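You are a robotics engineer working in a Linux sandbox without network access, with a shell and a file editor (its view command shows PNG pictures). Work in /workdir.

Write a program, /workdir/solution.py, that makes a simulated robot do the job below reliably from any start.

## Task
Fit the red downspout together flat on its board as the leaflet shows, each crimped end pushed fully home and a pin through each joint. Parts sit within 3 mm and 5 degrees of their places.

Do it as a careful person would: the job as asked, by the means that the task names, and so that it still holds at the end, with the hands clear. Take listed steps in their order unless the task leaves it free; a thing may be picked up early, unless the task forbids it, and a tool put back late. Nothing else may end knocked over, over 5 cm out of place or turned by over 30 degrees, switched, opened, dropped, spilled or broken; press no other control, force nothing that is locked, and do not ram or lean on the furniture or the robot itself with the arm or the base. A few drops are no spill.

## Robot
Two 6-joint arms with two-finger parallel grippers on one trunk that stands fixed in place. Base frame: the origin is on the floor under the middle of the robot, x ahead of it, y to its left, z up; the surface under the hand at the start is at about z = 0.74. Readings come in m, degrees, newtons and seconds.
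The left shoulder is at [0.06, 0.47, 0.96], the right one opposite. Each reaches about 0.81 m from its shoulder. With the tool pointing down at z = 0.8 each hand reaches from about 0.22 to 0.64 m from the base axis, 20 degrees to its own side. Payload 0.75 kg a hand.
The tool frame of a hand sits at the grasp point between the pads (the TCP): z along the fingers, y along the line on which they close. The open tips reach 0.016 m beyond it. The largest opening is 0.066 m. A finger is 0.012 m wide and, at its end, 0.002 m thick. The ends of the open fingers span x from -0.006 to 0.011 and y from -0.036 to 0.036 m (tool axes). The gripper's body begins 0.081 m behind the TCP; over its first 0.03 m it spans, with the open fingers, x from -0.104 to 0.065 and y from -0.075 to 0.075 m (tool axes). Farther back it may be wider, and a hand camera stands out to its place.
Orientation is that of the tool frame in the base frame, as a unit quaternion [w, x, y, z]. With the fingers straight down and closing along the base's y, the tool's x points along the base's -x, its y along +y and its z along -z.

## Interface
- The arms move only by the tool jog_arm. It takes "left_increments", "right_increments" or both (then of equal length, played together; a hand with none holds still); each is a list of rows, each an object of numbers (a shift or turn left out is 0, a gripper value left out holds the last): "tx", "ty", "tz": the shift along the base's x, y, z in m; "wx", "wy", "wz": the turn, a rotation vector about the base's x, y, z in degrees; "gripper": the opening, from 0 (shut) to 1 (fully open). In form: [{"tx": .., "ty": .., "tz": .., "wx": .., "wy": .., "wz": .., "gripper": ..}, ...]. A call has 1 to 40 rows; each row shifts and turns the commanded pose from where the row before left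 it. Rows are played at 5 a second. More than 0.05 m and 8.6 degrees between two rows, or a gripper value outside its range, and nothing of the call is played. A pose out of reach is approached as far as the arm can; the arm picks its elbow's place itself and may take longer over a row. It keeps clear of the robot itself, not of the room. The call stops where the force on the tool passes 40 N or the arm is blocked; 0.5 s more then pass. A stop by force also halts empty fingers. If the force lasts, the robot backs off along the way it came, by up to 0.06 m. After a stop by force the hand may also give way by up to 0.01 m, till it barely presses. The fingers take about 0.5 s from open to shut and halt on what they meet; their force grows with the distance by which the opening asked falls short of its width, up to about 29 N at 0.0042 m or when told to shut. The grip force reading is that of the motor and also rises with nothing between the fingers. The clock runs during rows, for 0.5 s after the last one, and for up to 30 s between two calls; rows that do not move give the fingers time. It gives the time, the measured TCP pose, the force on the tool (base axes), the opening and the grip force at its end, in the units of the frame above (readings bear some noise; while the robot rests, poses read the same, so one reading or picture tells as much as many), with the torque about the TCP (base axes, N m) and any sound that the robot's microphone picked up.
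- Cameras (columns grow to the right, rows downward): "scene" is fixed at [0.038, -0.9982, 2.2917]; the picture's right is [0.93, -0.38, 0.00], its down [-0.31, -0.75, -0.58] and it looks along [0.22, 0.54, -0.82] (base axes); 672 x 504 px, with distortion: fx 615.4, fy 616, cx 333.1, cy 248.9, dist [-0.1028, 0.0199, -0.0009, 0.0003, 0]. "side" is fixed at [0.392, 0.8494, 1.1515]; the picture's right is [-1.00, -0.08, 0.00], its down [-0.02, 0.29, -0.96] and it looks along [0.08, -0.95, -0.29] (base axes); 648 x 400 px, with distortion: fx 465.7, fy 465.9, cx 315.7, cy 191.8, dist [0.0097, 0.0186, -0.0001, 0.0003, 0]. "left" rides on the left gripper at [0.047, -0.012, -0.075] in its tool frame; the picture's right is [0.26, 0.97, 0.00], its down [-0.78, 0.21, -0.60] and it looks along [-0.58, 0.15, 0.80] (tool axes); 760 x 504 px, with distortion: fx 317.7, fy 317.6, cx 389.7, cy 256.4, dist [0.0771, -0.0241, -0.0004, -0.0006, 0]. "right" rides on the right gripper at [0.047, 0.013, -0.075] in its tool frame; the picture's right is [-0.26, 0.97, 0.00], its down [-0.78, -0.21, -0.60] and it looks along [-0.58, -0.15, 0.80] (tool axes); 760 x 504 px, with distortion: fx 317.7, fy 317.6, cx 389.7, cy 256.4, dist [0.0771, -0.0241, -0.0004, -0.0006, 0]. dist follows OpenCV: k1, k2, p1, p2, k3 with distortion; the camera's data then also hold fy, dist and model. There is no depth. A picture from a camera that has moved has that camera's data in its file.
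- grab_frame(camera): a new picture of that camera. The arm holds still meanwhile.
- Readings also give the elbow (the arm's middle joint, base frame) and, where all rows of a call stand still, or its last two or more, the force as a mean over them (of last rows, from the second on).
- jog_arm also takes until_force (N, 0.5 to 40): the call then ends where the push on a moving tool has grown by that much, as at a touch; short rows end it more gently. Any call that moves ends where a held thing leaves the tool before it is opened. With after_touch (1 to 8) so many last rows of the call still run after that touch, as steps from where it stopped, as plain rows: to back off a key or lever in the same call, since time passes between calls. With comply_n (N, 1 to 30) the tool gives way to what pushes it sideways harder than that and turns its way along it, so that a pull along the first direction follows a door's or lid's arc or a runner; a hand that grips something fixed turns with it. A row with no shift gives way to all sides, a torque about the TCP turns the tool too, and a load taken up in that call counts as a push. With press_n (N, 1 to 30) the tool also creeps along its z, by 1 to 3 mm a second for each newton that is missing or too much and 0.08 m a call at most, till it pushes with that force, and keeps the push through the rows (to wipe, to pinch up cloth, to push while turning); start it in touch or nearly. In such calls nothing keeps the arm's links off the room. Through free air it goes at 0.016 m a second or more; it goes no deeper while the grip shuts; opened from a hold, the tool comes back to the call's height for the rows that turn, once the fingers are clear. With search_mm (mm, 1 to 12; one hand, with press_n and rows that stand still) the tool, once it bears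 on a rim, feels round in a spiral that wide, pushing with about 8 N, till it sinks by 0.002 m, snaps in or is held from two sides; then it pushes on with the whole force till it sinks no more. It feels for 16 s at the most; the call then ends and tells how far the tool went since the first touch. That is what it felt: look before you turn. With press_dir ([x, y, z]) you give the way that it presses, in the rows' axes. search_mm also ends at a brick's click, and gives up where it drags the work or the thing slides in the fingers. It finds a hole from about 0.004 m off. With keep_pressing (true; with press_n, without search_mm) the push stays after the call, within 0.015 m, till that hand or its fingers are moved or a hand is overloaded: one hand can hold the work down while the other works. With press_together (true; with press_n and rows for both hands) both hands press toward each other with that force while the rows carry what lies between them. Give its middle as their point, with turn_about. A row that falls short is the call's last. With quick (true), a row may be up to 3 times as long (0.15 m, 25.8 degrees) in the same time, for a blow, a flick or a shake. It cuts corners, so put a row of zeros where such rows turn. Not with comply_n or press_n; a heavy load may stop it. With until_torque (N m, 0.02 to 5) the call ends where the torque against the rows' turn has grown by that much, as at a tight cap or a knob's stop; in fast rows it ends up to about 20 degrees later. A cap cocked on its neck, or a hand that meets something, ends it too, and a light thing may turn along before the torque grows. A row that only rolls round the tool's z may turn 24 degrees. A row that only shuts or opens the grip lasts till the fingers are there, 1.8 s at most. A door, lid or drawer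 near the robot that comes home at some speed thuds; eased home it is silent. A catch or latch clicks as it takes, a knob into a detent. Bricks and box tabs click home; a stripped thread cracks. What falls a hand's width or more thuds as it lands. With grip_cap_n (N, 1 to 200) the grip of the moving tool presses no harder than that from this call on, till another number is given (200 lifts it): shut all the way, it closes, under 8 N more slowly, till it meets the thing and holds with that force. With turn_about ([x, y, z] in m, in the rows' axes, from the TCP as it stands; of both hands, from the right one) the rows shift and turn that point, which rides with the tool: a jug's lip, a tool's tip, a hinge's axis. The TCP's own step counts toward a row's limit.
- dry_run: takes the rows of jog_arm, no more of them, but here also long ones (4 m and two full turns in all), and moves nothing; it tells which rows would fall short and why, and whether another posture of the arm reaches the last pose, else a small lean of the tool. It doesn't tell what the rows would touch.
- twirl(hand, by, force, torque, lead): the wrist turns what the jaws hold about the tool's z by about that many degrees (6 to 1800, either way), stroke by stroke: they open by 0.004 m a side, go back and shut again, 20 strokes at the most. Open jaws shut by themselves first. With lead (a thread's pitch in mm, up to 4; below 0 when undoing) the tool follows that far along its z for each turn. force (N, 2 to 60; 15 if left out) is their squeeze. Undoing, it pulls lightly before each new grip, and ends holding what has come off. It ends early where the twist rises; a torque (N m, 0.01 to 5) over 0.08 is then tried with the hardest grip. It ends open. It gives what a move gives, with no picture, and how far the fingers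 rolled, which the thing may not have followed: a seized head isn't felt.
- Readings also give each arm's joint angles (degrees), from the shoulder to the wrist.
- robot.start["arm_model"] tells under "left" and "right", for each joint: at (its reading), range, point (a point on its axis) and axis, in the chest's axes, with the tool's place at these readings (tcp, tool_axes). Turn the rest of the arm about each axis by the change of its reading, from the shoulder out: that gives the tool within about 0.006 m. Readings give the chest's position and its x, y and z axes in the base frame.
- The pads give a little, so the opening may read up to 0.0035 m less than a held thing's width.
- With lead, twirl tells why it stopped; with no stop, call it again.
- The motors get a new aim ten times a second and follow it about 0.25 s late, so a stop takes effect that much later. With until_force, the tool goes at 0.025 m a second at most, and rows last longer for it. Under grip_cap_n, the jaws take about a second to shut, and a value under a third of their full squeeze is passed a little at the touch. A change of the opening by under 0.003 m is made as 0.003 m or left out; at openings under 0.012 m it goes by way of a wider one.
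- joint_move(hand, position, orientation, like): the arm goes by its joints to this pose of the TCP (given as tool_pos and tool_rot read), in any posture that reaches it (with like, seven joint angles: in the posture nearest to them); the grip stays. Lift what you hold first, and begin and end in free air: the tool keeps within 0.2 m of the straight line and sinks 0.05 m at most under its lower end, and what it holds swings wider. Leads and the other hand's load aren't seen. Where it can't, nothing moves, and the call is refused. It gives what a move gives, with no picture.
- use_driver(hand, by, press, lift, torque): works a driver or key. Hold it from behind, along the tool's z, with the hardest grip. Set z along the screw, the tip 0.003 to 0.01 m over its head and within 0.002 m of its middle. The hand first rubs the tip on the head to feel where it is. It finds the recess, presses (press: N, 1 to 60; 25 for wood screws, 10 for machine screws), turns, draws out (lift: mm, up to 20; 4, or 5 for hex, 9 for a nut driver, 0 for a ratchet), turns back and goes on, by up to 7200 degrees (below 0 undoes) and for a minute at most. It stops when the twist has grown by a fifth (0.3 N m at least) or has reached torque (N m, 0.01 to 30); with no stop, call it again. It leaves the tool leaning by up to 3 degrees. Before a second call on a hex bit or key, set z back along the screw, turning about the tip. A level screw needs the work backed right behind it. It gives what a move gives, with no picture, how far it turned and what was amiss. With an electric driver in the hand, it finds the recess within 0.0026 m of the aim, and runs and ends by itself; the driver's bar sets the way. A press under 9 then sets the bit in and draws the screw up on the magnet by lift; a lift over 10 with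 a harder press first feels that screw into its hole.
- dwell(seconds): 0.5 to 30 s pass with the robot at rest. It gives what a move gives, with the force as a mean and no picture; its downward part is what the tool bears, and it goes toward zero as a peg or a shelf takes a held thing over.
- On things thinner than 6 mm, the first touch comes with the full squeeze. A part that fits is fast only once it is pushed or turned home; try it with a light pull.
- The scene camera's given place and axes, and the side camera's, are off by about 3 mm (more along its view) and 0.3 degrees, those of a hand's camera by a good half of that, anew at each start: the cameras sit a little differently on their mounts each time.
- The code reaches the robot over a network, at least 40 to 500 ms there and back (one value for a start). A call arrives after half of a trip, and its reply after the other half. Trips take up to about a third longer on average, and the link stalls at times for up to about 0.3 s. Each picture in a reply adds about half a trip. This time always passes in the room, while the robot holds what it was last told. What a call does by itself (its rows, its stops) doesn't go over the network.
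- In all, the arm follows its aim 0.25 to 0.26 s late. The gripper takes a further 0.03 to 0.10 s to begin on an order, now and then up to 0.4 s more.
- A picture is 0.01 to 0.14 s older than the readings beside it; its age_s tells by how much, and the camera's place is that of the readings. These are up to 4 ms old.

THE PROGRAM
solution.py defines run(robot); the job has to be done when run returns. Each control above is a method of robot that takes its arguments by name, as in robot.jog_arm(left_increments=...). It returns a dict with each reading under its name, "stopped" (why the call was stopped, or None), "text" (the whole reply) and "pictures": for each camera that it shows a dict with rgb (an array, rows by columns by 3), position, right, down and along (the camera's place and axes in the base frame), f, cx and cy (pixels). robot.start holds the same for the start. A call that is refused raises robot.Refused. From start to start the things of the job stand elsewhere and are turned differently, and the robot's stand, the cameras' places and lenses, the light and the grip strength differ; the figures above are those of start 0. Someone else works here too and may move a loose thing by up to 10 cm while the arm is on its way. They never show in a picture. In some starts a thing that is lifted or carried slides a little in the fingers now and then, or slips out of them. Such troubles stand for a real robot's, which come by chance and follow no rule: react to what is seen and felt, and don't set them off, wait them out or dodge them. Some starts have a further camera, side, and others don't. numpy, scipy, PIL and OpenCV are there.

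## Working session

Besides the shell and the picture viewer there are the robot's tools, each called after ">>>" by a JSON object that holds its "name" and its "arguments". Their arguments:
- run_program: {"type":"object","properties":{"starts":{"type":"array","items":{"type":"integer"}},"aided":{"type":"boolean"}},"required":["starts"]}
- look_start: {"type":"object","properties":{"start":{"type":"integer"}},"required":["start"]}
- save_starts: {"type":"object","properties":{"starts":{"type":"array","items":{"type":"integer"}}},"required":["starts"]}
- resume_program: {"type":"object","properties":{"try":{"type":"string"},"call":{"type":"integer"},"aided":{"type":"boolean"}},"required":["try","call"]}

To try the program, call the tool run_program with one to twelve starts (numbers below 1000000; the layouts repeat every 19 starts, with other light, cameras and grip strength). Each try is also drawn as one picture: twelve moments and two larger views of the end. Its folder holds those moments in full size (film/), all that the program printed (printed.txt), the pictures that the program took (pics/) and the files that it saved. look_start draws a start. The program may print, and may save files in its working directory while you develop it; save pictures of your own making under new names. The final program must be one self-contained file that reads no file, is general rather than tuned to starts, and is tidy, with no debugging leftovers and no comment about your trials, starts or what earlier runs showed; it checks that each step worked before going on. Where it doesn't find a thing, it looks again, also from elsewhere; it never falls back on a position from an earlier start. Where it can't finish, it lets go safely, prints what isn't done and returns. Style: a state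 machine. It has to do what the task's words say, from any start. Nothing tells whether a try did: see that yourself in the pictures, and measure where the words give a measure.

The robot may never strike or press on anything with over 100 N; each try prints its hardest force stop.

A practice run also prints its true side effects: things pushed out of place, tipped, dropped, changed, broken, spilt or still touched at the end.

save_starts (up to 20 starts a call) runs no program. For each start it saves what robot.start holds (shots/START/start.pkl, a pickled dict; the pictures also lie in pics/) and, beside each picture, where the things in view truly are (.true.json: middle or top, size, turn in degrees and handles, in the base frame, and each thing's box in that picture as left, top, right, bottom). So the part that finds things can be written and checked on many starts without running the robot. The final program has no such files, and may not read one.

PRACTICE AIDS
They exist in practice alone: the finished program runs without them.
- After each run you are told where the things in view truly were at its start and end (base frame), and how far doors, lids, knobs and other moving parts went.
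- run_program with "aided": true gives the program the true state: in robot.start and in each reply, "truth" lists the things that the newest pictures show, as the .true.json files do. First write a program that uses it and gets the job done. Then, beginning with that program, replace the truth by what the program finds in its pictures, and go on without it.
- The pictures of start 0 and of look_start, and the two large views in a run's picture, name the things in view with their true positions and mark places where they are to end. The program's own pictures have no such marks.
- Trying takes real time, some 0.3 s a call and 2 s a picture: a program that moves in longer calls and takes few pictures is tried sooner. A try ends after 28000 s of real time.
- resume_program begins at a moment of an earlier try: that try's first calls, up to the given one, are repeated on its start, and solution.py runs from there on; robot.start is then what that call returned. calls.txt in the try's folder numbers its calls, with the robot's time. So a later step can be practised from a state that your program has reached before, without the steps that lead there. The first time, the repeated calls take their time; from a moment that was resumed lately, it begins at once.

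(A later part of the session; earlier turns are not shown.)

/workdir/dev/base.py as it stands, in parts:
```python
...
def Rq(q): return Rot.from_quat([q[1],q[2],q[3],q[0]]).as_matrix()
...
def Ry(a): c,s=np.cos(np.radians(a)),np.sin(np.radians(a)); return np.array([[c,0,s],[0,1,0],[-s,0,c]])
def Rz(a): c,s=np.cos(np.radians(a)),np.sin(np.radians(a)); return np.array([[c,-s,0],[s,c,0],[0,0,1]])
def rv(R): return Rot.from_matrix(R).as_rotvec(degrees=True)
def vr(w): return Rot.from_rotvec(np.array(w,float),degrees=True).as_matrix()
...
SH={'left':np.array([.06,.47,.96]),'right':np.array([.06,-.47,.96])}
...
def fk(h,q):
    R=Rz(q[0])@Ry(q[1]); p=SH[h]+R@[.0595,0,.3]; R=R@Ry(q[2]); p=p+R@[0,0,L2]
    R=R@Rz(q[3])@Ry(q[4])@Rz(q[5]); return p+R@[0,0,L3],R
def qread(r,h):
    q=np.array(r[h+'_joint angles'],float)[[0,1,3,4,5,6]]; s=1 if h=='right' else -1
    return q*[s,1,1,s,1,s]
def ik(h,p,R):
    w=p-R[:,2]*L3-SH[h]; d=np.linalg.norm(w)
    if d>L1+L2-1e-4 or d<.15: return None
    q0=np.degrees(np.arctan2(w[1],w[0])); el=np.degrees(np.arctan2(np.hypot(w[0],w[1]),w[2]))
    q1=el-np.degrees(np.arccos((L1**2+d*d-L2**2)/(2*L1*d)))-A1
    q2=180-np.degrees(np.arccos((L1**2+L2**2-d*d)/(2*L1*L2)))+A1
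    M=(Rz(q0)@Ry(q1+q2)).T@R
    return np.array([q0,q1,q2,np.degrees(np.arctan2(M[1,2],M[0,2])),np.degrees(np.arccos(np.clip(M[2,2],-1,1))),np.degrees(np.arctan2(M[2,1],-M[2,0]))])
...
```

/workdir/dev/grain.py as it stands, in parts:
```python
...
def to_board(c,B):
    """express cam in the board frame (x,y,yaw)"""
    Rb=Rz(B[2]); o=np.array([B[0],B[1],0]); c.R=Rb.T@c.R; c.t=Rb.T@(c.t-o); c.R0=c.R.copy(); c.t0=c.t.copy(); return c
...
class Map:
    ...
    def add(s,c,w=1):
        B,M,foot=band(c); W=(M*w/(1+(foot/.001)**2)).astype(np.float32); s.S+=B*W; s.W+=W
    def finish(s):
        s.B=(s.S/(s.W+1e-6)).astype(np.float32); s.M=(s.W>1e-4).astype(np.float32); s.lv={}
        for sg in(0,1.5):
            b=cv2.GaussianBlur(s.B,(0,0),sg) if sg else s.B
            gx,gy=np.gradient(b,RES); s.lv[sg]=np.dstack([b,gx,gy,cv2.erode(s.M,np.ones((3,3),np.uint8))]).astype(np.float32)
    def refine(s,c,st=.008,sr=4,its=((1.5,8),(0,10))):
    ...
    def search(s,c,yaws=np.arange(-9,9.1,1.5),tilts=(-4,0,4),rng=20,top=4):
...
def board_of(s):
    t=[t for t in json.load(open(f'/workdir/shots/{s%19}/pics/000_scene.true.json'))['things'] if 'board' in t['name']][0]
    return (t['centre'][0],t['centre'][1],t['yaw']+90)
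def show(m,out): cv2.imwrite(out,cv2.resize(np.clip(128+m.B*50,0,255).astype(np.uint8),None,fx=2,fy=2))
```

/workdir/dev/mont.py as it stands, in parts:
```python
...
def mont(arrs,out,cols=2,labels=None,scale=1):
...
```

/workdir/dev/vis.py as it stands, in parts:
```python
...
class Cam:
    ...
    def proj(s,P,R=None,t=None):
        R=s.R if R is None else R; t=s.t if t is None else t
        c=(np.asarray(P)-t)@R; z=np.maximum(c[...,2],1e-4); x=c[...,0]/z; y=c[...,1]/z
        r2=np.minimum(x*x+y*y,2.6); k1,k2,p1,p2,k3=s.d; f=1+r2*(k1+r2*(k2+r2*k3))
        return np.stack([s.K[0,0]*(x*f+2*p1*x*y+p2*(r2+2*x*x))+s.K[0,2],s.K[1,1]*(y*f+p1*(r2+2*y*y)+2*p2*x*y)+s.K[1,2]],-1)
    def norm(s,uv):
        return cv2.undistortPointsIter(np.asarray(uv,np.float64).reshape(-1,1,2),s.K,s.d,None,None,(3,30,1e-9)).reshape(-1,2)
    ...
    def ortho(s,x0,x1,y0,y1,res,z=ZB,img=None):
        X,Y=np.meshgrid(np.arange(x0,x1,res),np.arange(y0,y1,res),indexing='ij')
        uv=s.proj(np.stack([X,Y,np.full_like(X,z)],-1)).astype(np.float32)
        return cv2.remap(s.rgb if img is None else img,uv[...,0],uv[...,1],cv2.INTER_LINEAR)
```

View /workdir/tmp/b.png

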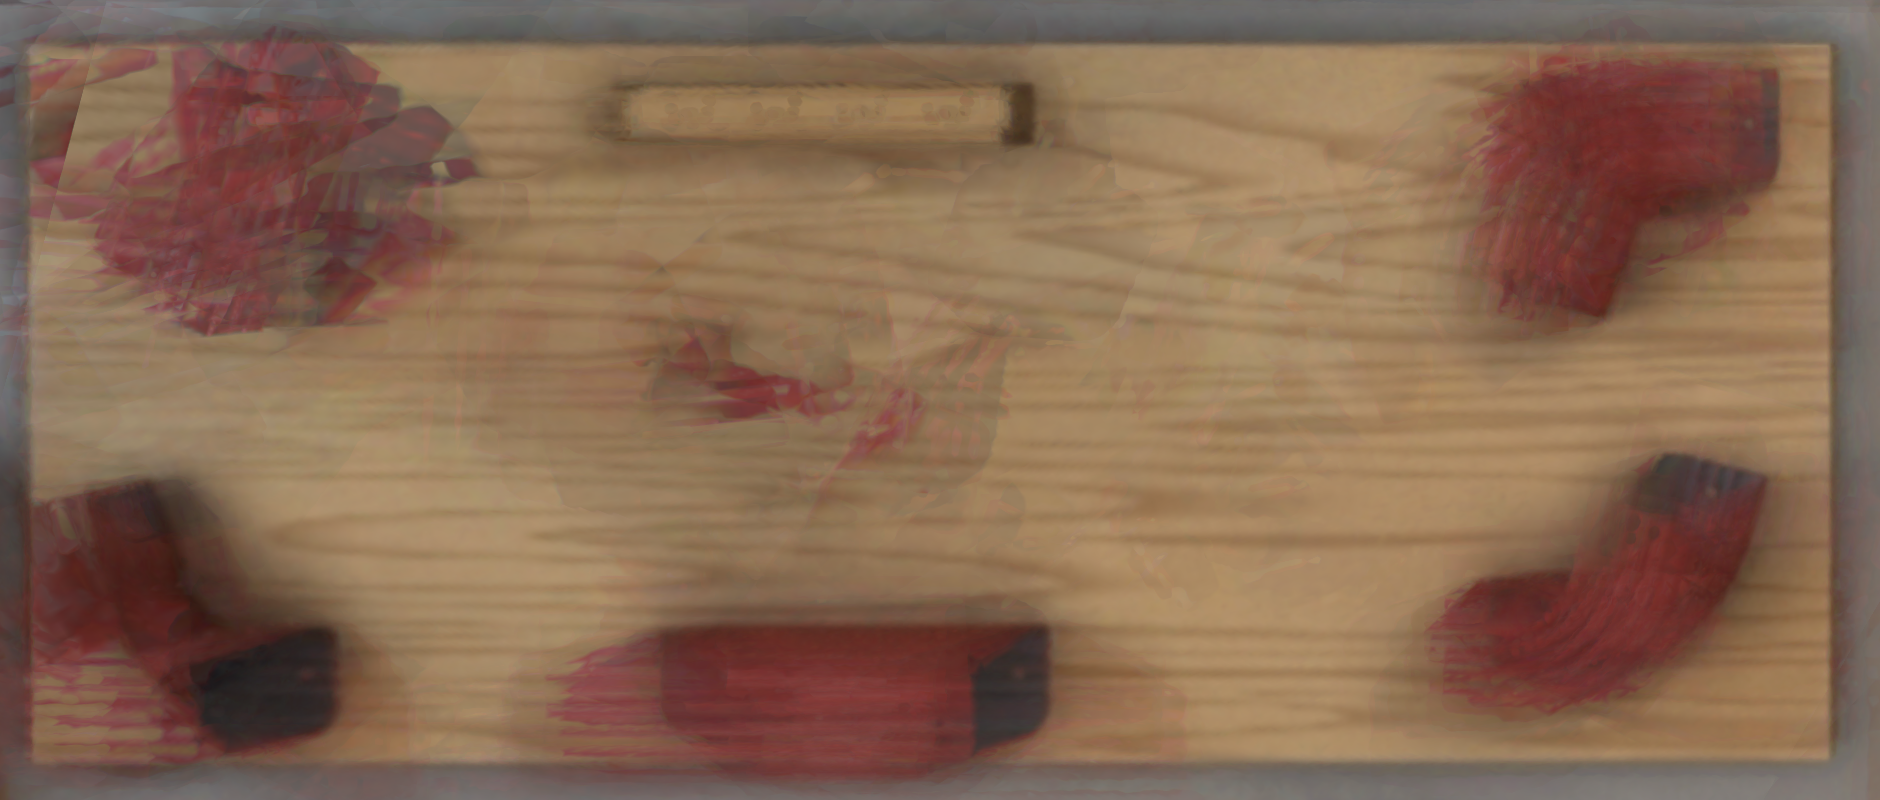

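```bash
cd /workdir; cat > tmp/t.py <<'E'
import sys; sys.path.insert(0,'/workdir/dev')
from grain import *
cv2.setNumThreads(1)
m=pickle.load(open('dev/map0.pkl','rb'))
run,s=sys.argv[1],int(sys.argv[2])
log=pickle.load(open(f'runs/{run}/log.pkl','rb')); out=[]
for i,l in enumerate(log):
    c=to_board(Cam(l['pic']),board_of(s))
    ncc,cov=m.search(c,rng=24)
    print(i,l['cam'],round(ncc,2),((c.t-c.t0)*1e3).round(1),rv(c.R@c.R0.T).round(2), None if cov is None else (np.sqrt(np.diag(cov))*np.r_[[1e3]*3,[57.3]*3]).round(2),flush=True)
    out.append((ncc,cov,c.R,c.t))
pickle.dump(out,open(f'runs/{run}/al.pkl','wb'))
E
export OMP_NUM_THREADS=1; time (python3 tmp/t.py 004_start9 9 > tmp/o1 & python3 tmp/t.py 004_start14 14 > tmp/o2; wait); awk 'NR%3==0' tmp/o1; awk 'NR%3==0' tmp/o2; cat tmp/o1 tmp/o2 | awk '{print $3}' | sort | xargs
```

```text
2 left 0.93 [ 1.3 -3.6  1.1] [ 1.63 -1.92 -3.45] [0.26 0.52 0.48 0.07 0.09 0.04]
5 left 0.92 [-0.8 -2.1  1.6] [ 1.91 -2.08 -2.89] [0.4  0.82 0.94 0.1  0.12 0.06]
8 left 0.92 [ 1.2 -2.3  6.6] [ 3.32 -1.01 -2.29] [0.29 0.62 0.63 0.06 0.08 0.05]
11 left 0.91 [ 0.6 -4.   0.2] [ 1.05 -1.88 -3.23] [0.31 0.72 0.48 0.1  0.08 0.06]
14 left 0.94 [ 2.6 -8.6  2.1] [ 0.86 -2.62 -2.95] [0.25 0.28 0.29 0.03 0.06 0.02]
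17 left 0.91 [0.5 0.5 2.9] [ 2.6  -1.58 -2.91] [0.31 0.83 0.74 0.09 0.09 0.09]
20 left 0.91 [ 2.4 -7.6  2.1] [ 1.69 -2.13 -2.8 ] [0.4  0.39 0.22 0.06 0.09 0.02]
23 left 0.92 [2.  0.6 3.3] [ 2.52 -1.63 -2.79] [0.28 0.76 0.78 0.06 0.08 0.06]
26 left 0.92 [  1.9 -11.1   6. ] [ 2.24 -2.43 -3.14] [0.29 0.35 0.28 0.06 0.07 0.02]
29 left 0.94 [ 1.8 -7.7  1.3] [ 0.76 -2.55 -2.85] [0.24 0.27 0.29 0.03 0.06 0.02]
32 left 0.92 [-9.5 -9.5 -0.1] [ 1.02 -2.72 -3.02] [0.37 0.46 0.26 0.08 0.09 0.04]
35 left 0.93 [-0.7 -4.4  1.1] [ 1.18 -2.57 -3.24] [0.2  0.58 0.55 0.07 0.07 0.06]
38 right 0.92 [ 3.5 -4.9  0.2] [-1.29  0.16  2.8 ] [0.2  0.38 0.39 0.04 0.06 0.03]
41 right 0.91 [ 3.8 -5.6  1. ] [-1.16  0.28  2.63] [0.43 0.46 0.48 0.05 0.1  0.03]
44 right 0.91 [ 3.  -6.1 -1.3] [-1.98 -0.91  2.08] [0.34 0.52 0.6  0.06 0.09 0.04]
47 right 0.92 [ 3.3 -6.   0.9] [-1.29  0.02  2.69] [0.2  0.37 0.37 0.04 0.07 0.03]
50 right 0.88 [ 3.4 -3.2  1.3] [-0.96  0.91  2.66] [0.54 0.54 0.39 0.07 0.1  0.03]
53 right 0.92 [ 3.6 -5.2  1.5] [-1.19  0.38  2.57] [0.47 0.43 0.38 0.06 0.12 0.03]
56 right 0.9 [ 3.9 -3.2  1.9] [-0.11  1.09  2.44] [0.4  0.43 0.32 0.05 0.08 0.02]
59 right 0.92 [ 3.5 -5.   2. ] [-0.35  0.87  2.63] [0.39 0.6  0.32 0.1  0.08 0.05]
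62 right 0.91 [ 2.4 -4.6 -0.9] [-2.18  0.19  2.1 ] [0.39 1.12 0.8  0.14 0.12 0.11]
65 right 0.91 [ 3.5 -4.3  2. ] [-0.47  0.8   2.53] [0.51 0.6  0.27 0.09 0.09 0.03]
68 right 0.87 [ 2.7 -4.4  0.6] [-1.34  0.56  2.59] [0.43 0.92 0.81 0.12 0.11 0.09]
71 right 0.9 [ 3.5 -5.8  0.7] [-1.39  0.16  2.69] [0.23 0.52 0.53 0.05 0.08 0.04]
2 left 0.94 [ 1.4 -8.3 -1.5] [1.84 0.4  1.38] [0.3  0.49 0.35 0.08 0.08 0.04]
5 left 0.95 [ 3.3 -7.9 -3. ] [1.47 0.41 1.67] [0.53 1.05 0.95 0.13 0.15 0.08]
8 left 0.94 [ 1.5 -7.8 -4.3] [-0.12  1.65  0.83] [0.23 0.51 0.52 0.06 0.06 0.05]
11 left 0.92 [ 2.4 -8.2 -1.7] [ 2.69 -0.21  1.45] [0.26 0.43 0.4  0.06 0.07 0.05]
14 left 0.94 [ 1.3 -6.1 -1.3] [ 1.98 -0.48  1.82] [0.23 0.27 0.29 0.03 0.06 0.02]
17 left 0.92 [ 2.  -7.3 -2.3] [0.99 0.85 1.42] [0.23 0.93 0.63 0.13 0.07 0.08]
20 left 0.93 [-0.  -7.6 -0.2] [2.15 0.17 2.16] [0.37 0.41 0.19 0.07 0.08 0.03]
23 left 0.94 [ 2.  -8.4 -0.9] [2.57 0.36 1.36] [0.29 0.61 0.41 0.11 0.08 0.06]
26 left 0.93 [ 1.3 -4.7 -0.7] [ 2.18 -0.48  2.24] [0.42 0.32 0.17 0.04 0.08 0.02]
29 left 0.93 [ 2.5 -8.8 -3.3] [1.29 0.21 1.42] [0.22 0.51 0.62 0.06 0.11 0.05]
32 left 0.92 [ 4.5 -7.5 -3.9] [ 1.53 -0.16  1.48] [0.19 0.47 0.44 0.07 0.07 0.06]
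35 left 0.92 [ 2.6 -8.  -3.1] [ 2.96 -1.08  1.43] [0.23 0.49 0.33 0.1  0.07 0.05]
38 right 0.93 [ 0.9  2.1 -1.4] [-2.91 -1.1  -0.71] [0.33 0.29 0.17 0.03 0.06 0.01]
41 right 0.94 [ 4.   1.3 -3.9] [-3.56 -1.53 -0.74] [0.36 0.64 0.25 0.1  0.07 0.04]
44 right 0.94 [ 3.6 -5.1 -5. ] [-2.56 -1.75 -1.03] [0.45 0.59 0.27 0.1  0.09 0.03]
47 right 0.93 [ 4.1  1.2 -2.9] [-2.15 -1.66 -0.24] [0.17 0.4  0.47 0.04 0.07 0.03]
50 right 0.92 [ 3.   2.  -4.7] [-2.55 -2.06 -1.41] [0.25 0.33 0.31 0.04 0.07 0.03]
53 right 0.93 [ 5.   0.1 -1.7] [-2.52 -1.09 -0.27] [0.27 0.44 0.48 0.05 0.07 0.03]
56 right 0.93 [-0.3  3.5 -3. ] [-1.59 -0.19  0.91] [0.29 0.32 0.28 0.04 0.08 0.02]
59 right 0.92 [ 3.1  1.5 -1.7] [-1.66 -1.05  0.37] [0.15 0.52 0.62 0.07 0.09 0.06]
62 right 0.64 [ 27.8 -19.5   3.6] [-0.21  4.02  0.37] [0.8  1.08 0.5  0.2  0.15 0.05]
65 right 0.92 [ 6.3 -1.2 -2.9] [-2.44 -0.51 -0.1 ] [0.52 1.16 1.27 0.15 0.18 0.1 ]
68 right 0.94 [ 6.2 -1.3 -3.7] [-3.29 -0.72 -0.65] [0.53 0.87 0.47 0.13 0.1  0.05]
71 right 0.9 [ 2.5  3.2 -2.8] [-2.87 -1.31 -1.64] [0.67 0.55 0.41 0.09 0.13 0.04]
0.64 0.87 0.87 0.88 0.88 0.89 0.89 0.89 0.89 0.89 0.9 0.9 0.9 0.9 0.9 0.9 0.9 0.9 0.9 0.91 0.91 0.91 0.91 0.91 0.91 0.91 0.91 0.91 0.91 0.91 0.91 0.91 0.91 0.91 0.91 0.91 0.91 0.92 0.92 0.92 0.92 0.92 0.92 0.92 0.92 0.92 0.92 0.92 0.92 0.92 0.92 0.92 0.92 0.92 0.92 0.92 0.92 0.92 0.92 0.92 0.92 0.92 0.92 0.92 0.92 0.92 0.92 0.92 0.92 0.92 0.92 0.92 0.92 0.92 0.92 0.92 0.92 0.92 0.92 0.92 0.92 0.92 0.92 0.93 0.93 0.93 0.93 0.93 0.93 0.93 0.93 0.93 0.93 0.93 0.93 0.93 0.93 0.93 0.93 0.93 0.93 0.93 0.93 0.93 0.93 0.93 0.93 0.93 0.93 0.93 0.93 0.93 0.93 0.93 0.93 0.93 0.93 0.93 0.93 0.93 0.94 0.94 0.94 0.94 0.94 0.94 0.94 0.94 0.94 0.94 0.94 0.94 0.94 0.94 0.94 0.94 0.94 0.94 0.94 0.94 0.94 0.94 0.94 0.95 0.95 0.96
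real	0m40.221s
user	1m15.018s
sys	0m2.419s
```

```bash
cd /workdir; cat > tmp/t.py <<'E'
import sys; sys.path.insert(0,'/workdir/dev')
from grain import *
cs=[]
for run,s in(('004_start9',9),('004_start14',14)):
    log=pickle.load(open(f'runs/{run}/log.pkl','rb')); al=pickle.load(open(f'runs/{run}/al.pkl','rb'))
    for i,(l,a) in enumerate(zip(log,al)):
        c=to_board(Cam(l['pic']),board_of(s)); c.R,c.t=a[2],a[3]+[-.0008,.0045,0]; c.ncc=a[0]; c.run=run; c.name=l['cam']; cs.append(c)
    del log
for rep in range(4):
    m=Map()
    for c in cs:
        if c.ncc>.8: m.add(c)
    m.finish()
    for c in cs:
        if c.ncc>.8: c.ncc,c.cov=m.refine(c,its=((0,6),))
        else: c.R,c.t=c.R0,c.t0; c.ncc,c.cov=m.search(c,tilts=(-3,0,3),top=12)
    print(np.mean([c.ncc for c in cs]),np.min([c.ncc for c in cs]))
pickle.dump(m,open('dev/map.pkl','wb')); show(m,'tmp/a.png')
for run in('004_start9','004_start14'): pickle.dump([(c.ncc,c.cov,c.R,c.t) for c in cs if c.run==run],open(f'runs/{run}/al.pkl','wb'))
S=0;W=0
for c in cs:
    if c.name=='scene' or c.ncc<.8: continue
    o=c.ortho(-.2,.2,-.47,.47,.0005).astype(np.float32); w=(o.max(2)>70)&(o[...,1]>.6*o[...,0]); S=S+o*w[...,None]; W=W+w
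o=(S/(W[...,None]+1e-6)); cv2.imwrite('tmp/b.png',o.astype(np.uint8)[...,::-1])
ch=(o[...,0]-o[...,2])/(o.sum(2)+1)
for sl in (slice(500,1400),slice(100,400),slice(1500,1800)):
    p=np.median(ch[:,sl],1); d=np.abs(np.gradient(p)); print('x edges',(d[20:70].argmax()+20)/2-200,(d[740:790].argmax()+740)/2-200)
p=np.median(ch[300:450],0); d=np.abs(np.gradient(p)); print('y edges',(d[20:70].argmax()+20)/2-470,(d[1810:1860].argmax()+1810)/2-470)
E
time python3 tmp/t.py
cat > dev/fitarm.py <<'E'
import sys; sys.path.insert(0,'/workdir/dev')
from grain import *
from scipy.optimize import least_squares
def torq(q):
    a=np.radians(q); R=Rz(q[0])@Ry(q[1]); e=R@[.0595,0,.3]; R2=R@Ry(q[2]); w=e+R2@[0,0,.3]; R4=R2@Rz(q[3]); R5=R4@Ry(q[4]); R6=R5@Rz(q[5])
    ms=[(.8,e*.6,1),(.6,e+(w-e)*.55,2),(.9,w+R6@[0,0,.09],5)]
    ax=[np.array([0,0,1.]),R[:,1],R[:,1],R2[:,2],R4[:,1],R5[:,2]]; pt=[0*e,0*e,e,w,w,w]
    return np.array([sum(ax[j]@np.cross(p-pt[j],[0,0,-9.81*m]) for m,p,k in ms if k>=j) for j in range(6)])
for run,s in(('004_start9',9),('004_start14',14)):
    log=pickle.load(open(f'runs/{run}/log.pkl','rb')); al=pickle.load(open(f'runs/{run}/al.pkl','rb')); B=board_of(s)
    for h in('left','right'):
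        D=[]
        for l,a in zip(log,al):
            if l['cam']!=h or a[0]<.8: continue
            c=Cam(l['pic']); p=np.array(l['read'][h+'_tool_pos']); R=Rq(l['read'][h+'_tool_rot'])
            D.append([c,p,R,Rz(B[2])@a[2],Rz(B[2])@a[3]+[B[0],B[1],0],qread(l['read'],h),a[1]])
        mt=np.mean([d[2].T@(d[0].t-d[1]) for d in D],0); mR=Rot.from_matrix([d[2].T@d[0].R for d in D]).mean().as_matrix()
        print(run,h,'mount',mt,np.std([d[2].T@(d[0].t-d[1]) for d in D],0),mR.T.round(4).tolist())
        for d in D:
            R=d[0].R@mR.T; p=d[0].t-R@mt; q=ik(h,p,R); d.append(q); d.append(torq(q))
        print(' q diff',np.std([d[5]-d[7] for d in D],0))
        def res(x,mode):
            o=[]
            for c,p,R,Rt,tt,_,cov,q,T in D:
                qq=q+x[:6]
                if mode>0: qq=qq+T*x[12:18]
                p,R=fk(h,qq)
                if mode>1: p=SH[h]+vr([x[18],x[19],0])@(p-SH[h])+x[20:23]*1e-3; R=vr([x[18],x[19],0])@R
                o.append(np.r_[(p+R@(mt+x[6:9]*1e-3)-tt)*1e3,rv(R@vr(x[9:12])@mR@Rt.T)*5])
            return np.r_[np.ravel(o),x[6:9]*.3,x[9:12]*1,x[12:]*.05]
        for mode in(0,1,2):
            r=least_squares(res,np.zeros(23),args=(mode,),loss='soft_l1'); e=r.fun[:len(D)*6].reshape(-1,6)/[1,1,1,5,5,5]
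            print('  mode',mode,'rms',np.sqrt((e**2).mean(0)).round(2),'off',r.x[:6].round(2),'mount',r.x[6:12].round(2),'flex',r.x[12:18].round(2),r.x[18:].round(2))
        x=r.x; E=[]
        for c,p,R,Rt,tt,_,cov,q,T in D:
            R=Rt@mR.T@vr(x[9:12]).T; p=tt-R@(mt+x[6:9]*1e-3); E.append(np.r_[ik(h,p,R)-q,T,q])
        pickle.dump(np.array(E),open(f'tmp/E_{s}_{h}.pkl','wb'))
E
python3 dev/fitarm.py; python3 -c "import matplotlib; print(matplotlib.__version__)"
```

```text
0.9463909516703833 0.8713206672269777
0.9464642231154969 0.8712267722511884
0.9464800144629121 0.8714442869643801
0.9464855095080797 0.8713039409168493
x edges -179.5 179.0
x edges -179.5 181.0
x edges -180.0 179.5
y edges -450.0 449.5
004_start9 left mount [ 0.0471 -0.0129 -0.0752] [0.0005 0.0003 0.0001] [[0.2556, 0.9668, -0.0002], [-0.7759, 0.205, -0.5966], [-0.5768, 0.1526, 0.8025]]
 q diff [0.0492 0.06   0.0794 0.0512 0.0584 0.0791]
  mode 0 rms [0.99 1.18 0.9  0.1  0.13 0.05] off [-1.24 -0.02  0.37  2.46 -1.57  1.03] mount [ 1.36  0.84 -3.75 -0.1   0.12 -0.09] flex [0. 0. 0. 0. 0. 0.] [0. 0. 0. 0. 0.]
  mode 1 rms [0.89 1.16 0.58 0.12 0.12 0.04] off [-1.25 -0.41  0.94  2.46 -1.44  1.02] mount [ 1.29  0.95 -3.07 -0.1   0.13 -0.09] flex [ 0.    0.05 -0.18  0.04  0.12  0.  ] [0. 0. 0. 0. 0.]
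  mode 2 rms [0.26 0.23 0.14 0.02 0.03 0.02] off [-0.74  0.46 -0.73  2.35 -1.06  1.61] mount [ 0.77  1.92 -2.47 -0.07  0.18 -0.14] flex [ 0.   -0.    0.05 -0.09 -0.16  0.  ] [ 0.01 -0.14 -5.54 -1.42 -0.64]
004_start9 right mount [ 0.0475  0.0119 -0.0755] [0.0006 0.0004 0.0002] [[-0.2565, 0.9665, -0.0006], [-0.7755, -0.2062, -0.5967], [-0.5768, -0.1526, 0.8025]]
 q diff [0.0763 0.0756 0.111  0.1042 0.0663 0.1502]
  mode 0 rms [0.77 1.31 1.2  0.06 0.05 0.04] off [ 0.01  0.58 -0.76 -0.58  1.26 -2.32] mount [-1.4   0.84 -0.89 -0.01 -0.07 -0.09] flex [0. 0. 0. 0. 0. 0.] [0. 0. 0. 0. 0.]
  mode 1 rms [0.74 1.31 0.62 0.08 0.09 0.04] off [ 0.    1.07 -1.58 -0.57  1.14 -2.34] mount [-1.29  0.96 -1.74  0.02 -0.09 -0.09] flex [-0.   -0.07  0.25 -0.36 -0.45  0.  ] [0. 0. 0. 0. 0.]
  mode 2 rms [0.17 0.25 0.18 0.02 0.03 0.02] off [ 0.25 -0.06  0.02 -0.54  1.07 -2.09] mount [-0.39  1.31 -1.21 -0.   -0.11 -0.1 ] flex [-0.    0.    0.01 -0.06 -0.05  0.  ] [-0.05 -0.01  4.9   0.85 -0.41]
004_start14 left mount [ 0.0474 -0.0121 -0.0753] [0.0003 0.0004 0.0001] [[0.2558, 0.9667, -0.0011], [-0.7762, 0.2047, -0.5963], [-0.5762, 0.1533, 0.8028]]
 q diff [0.0385 0.0495 0.085  0.0705 0.068  0.0649]
  mode 0 rms [1.68 1.15 1.34 0.06 0.04 0.06] off [-0.46  0.74 -0.91  1.79  1.3  -2.81] mount [-0.99 -1.08  1.65 -0.13 -0.13  0.09] flex [0. 0. 0. 0. 0. 0.] [0. 0. 0. 0. 0.]
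  mode 1 rms [1.75 1.12 0.78 0.09 0.09 0.03] off [-0.46  1.23 -1.9   1.8   1.19 -2.82] mount [-0.88 -1.13  1.05 -0.13 -0.12  0.1 ] flex [-0.   -0.07  0.3  -1.17 -0.41  0.  ] [0. 0. 0. 0. 0.]
  mode 2 rms [0.23 0.26 0.21 0.03 0.03 0.04] off [-0.44  0.26  0.09  1.68  0.89 -2.73] mount [ 0.39 -0.82  1.34 -0.11 -0.12  0.05] flex [ 0.   -0.    0.04 -0.33 -0.13 -0.  ] [ 0.   -0.25  4.68 -3.06 -0.07]
004_start14 right mount [ 0.0471  0.0131 -0.0754] [0.0005 0.0004 0.0001] [[-0.2563, 0.9666, -0.0007], [-0.7753, -0.206, -0.597], [-0.5772, -0.1524, 0.8022]]
 q diff [0.0595 0.0513 0.0931 0.064  0.0506 0.1066]
  mode 0 rms [0.64 0.67 0.58 0.06 0.06 0.04] off [ 1.04  0.57 -0.6  -3.27  0.35  2.47] mount [-3.88  0.18  2.13  0.08  0.09 -0.06] flex [0. 0. 0. 0. 0. 0.] [0. 0. 0. 0. 0.]
  mode 1 rms [0.67 0.64 0.36 0.06 0.09 0.04] off [ 1.04  0.83 -0.88 -3.28  0.29  2.48] mount [-3.83  0.2   1.65  0.08  0.08 -0.07] flex [ 0.   -0.03  0.08 -0.11 -0.12  0.  ] [0. 0. 0. 0. 0.]
  mode 2 rms [0.16 0.17 0.19 0.03 0.02 0.03] off [ 0.97 -0.13  0.01 -3.14  0.21  2.37] mount [-3.38  0.13  2.    0.05  0.06 -0.06] flex [-0.    0.   -0.01 -0.16 -0.05 -0.  ] [-0.27  0.16  2.34  1.72 -0.18]
real	1m25.418s
user	1m19.104s
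sys	0m8.012s
Traceback (most recent call last):
  File "<string>", line 1, in <module>
    import matplotlib; print(matplotlib.__version__)
    ^^^^^^^^^^^^^^^^^
ModuleNotFoundError: No module named 'matplotlib'
```

```bash
cd /workdir; cat > dev/meas.py <<'E'
from grain import *
def load(run,s):
    log=pickle.load(open(f'/workdir/runs/{run}/log.pkl','rb')); al=pickle.load(open(f'/workdir/runs/{run}/al.pkl','rb')); B=board_of(s); cs=[]
    for i,(l,a) in enumerate(zip(log,al)):
        c=Cam(l['pic']); c.R=Rz(B[2])@a[2]; c.t=Rz(B[2])@a[3]+[B[0],B[1],0]; c.name=l['cam']; c.i=i; cs.append(c)
    return cs
def plane(c,o,u,v,hu,hv,res=.0002,grid=True):
    a,b=np.meshgrid(np.arange(-hu,hu,res),np.arange(hv,-hv,-res)); P=np.array(o)+a[...,None]*np.array(u)+b[...,None]*np.array(v)
    uv=c.proj(P).astype(np.float32); im=cv2.remap(c.rgb,uv[...,0],uv[...,1],cv2.INTER_CUBIC)
    im=(255*(im/255.)**.7).astype(np.uint8)
    if grid:
        for i in np.arange(-20,21)*.01:
            for j in np.arange(-20,21)*.01:
                x,y=int(round((i+hu)/res)),int(round((hv-j)/res)); cv2.circle(im,(x,y),3 if i==0 and j==0 else 1,(0,255,255),-1)
    return im
def best(cs,P,n,k=4):
    sc=[]
    for c in cs:
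        uv=c.proj(np.array(P)).round().astype(int)
        if (uv<0).any() or (uv[:,0]>=c.w).any() or (uv[:,1]>=c.h).any(): sc.append(0); continue
        px=c.rgb[uv[:,1],uv[:,0]].astype(int); d=c.t-np.mean(P,0)
        sc.append(((px[:,0]>px[:,2]*1.4).mean())**4*(d@n)/np.linalg.norm(d)**2)
    return [cs[i] for i in np.argsort(sc)[::-1][:k]]
E
cat > tmp/t.py <<'E'
import sys; sys.path.insert(0,'/workdir/dev')
from meas import *
cs=load('004_start9',9)
out=[];lab=[]
for o in ([.534,.343,.832],[.549,-.36,.832],[.346,.36,.832]):
    P=[np.array(o)+[a,b,0] for a in(-.04,0,.04) for b in(-.04,0,.04)]
    for c in best(cs,P,np.array([0,0,1.]),3): out.append(plane(c,o,[1,0,0],[0,1,0],.08,.08,.00025)); lab.append((c.i,c.t.round(3)))
mont(out,'tmp/a.png',3,lab)
E
python3 tmp/t.py
```

```text
(no output)
```

View /workdir/tmp/a.png

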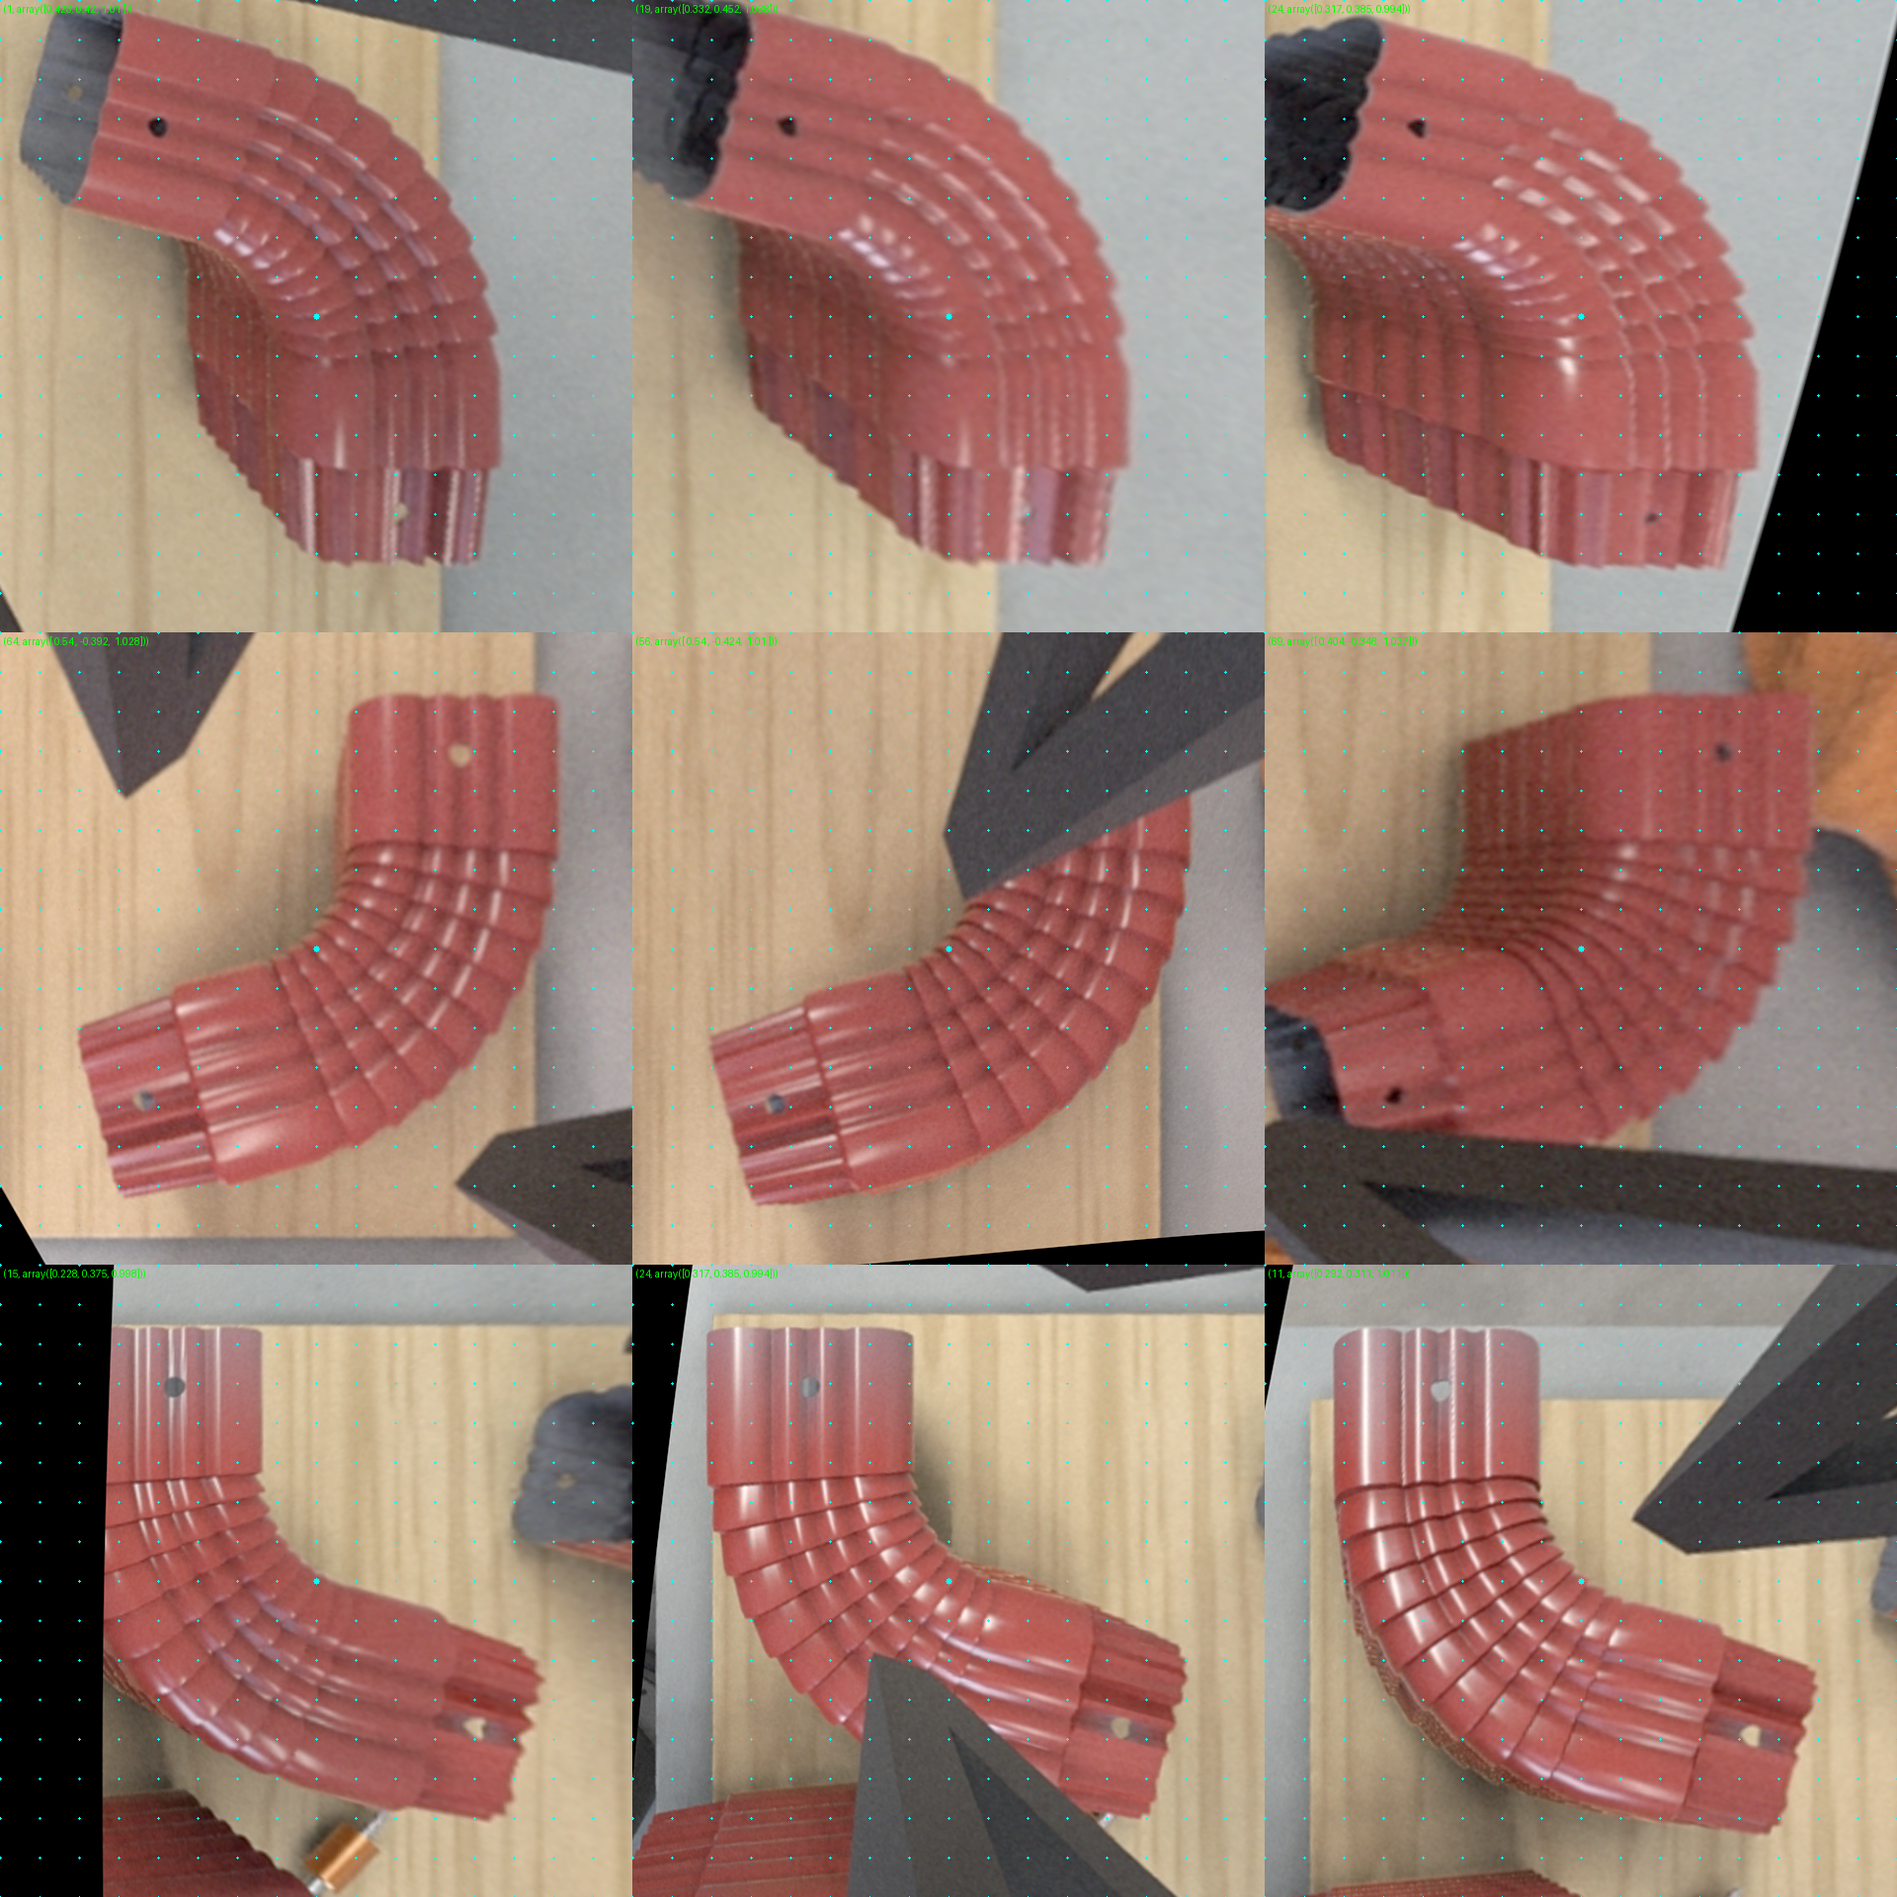

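```bash
cd /workdir; cat > tmp/t.py <<'E'
import sys; sys.path.insert(0,'/workdir/dev')
from meas import *
cs=load('004_start9',9); c14=load('004_start14',14)
out=[];lab=[]
def add(cs,o,u,v,n,k,hu=.08,hv=.05,res=.00025,P=None):
    u,v=np.array(u,float),np.array(v,float)
    P=P or [np.array(o)+a*u+b*v for a in(-.04,0,.04) for b in(-.02,0,.02)]
    for c in best(cs,P,np.array(n,float),k): out.append(plane(c,o,u,v,hu,hv,res)); lab.append((c.i,c.t.round(3)))
def dirs(a): a=np.radians(a); return np.array([np.cos(a),np.sin(a),0]),np.array([-np.sin(a),np.cos(a),0])
u,v=dirs(171.5); add(c14,[.495,.046,.832],u,v,[0,0,1],3)
u,v=dirs(8); add(c14,[.369,-.365,.832],u,v,[0,0,1],3)
u,v=dirs(87); add(cs,np.array([.385,-.401,.792])-v*.0285,u,[0,0,1],-v,3)
add(cs,[.585-.0285,-.09,.792],[0,-1,0],[0,0,1],[-1,0,0],3)
mont(out,'tmp/a.png',3,lab)
out=[];lab=[]
u,v=dirs(171.5); o=np.array([.495,.046,.792])
for e in(1,-1):
    oo=o+u*.049*e; add(c14,oo,v,[0,0,1],u*e,4,.045,.05,.0002,[oo+[0,0,.04]-u*e*.01])
mont(out,'tmp/b.png',4,lab)
E
python3 tmp/t.py
```

```text
(no output)
```

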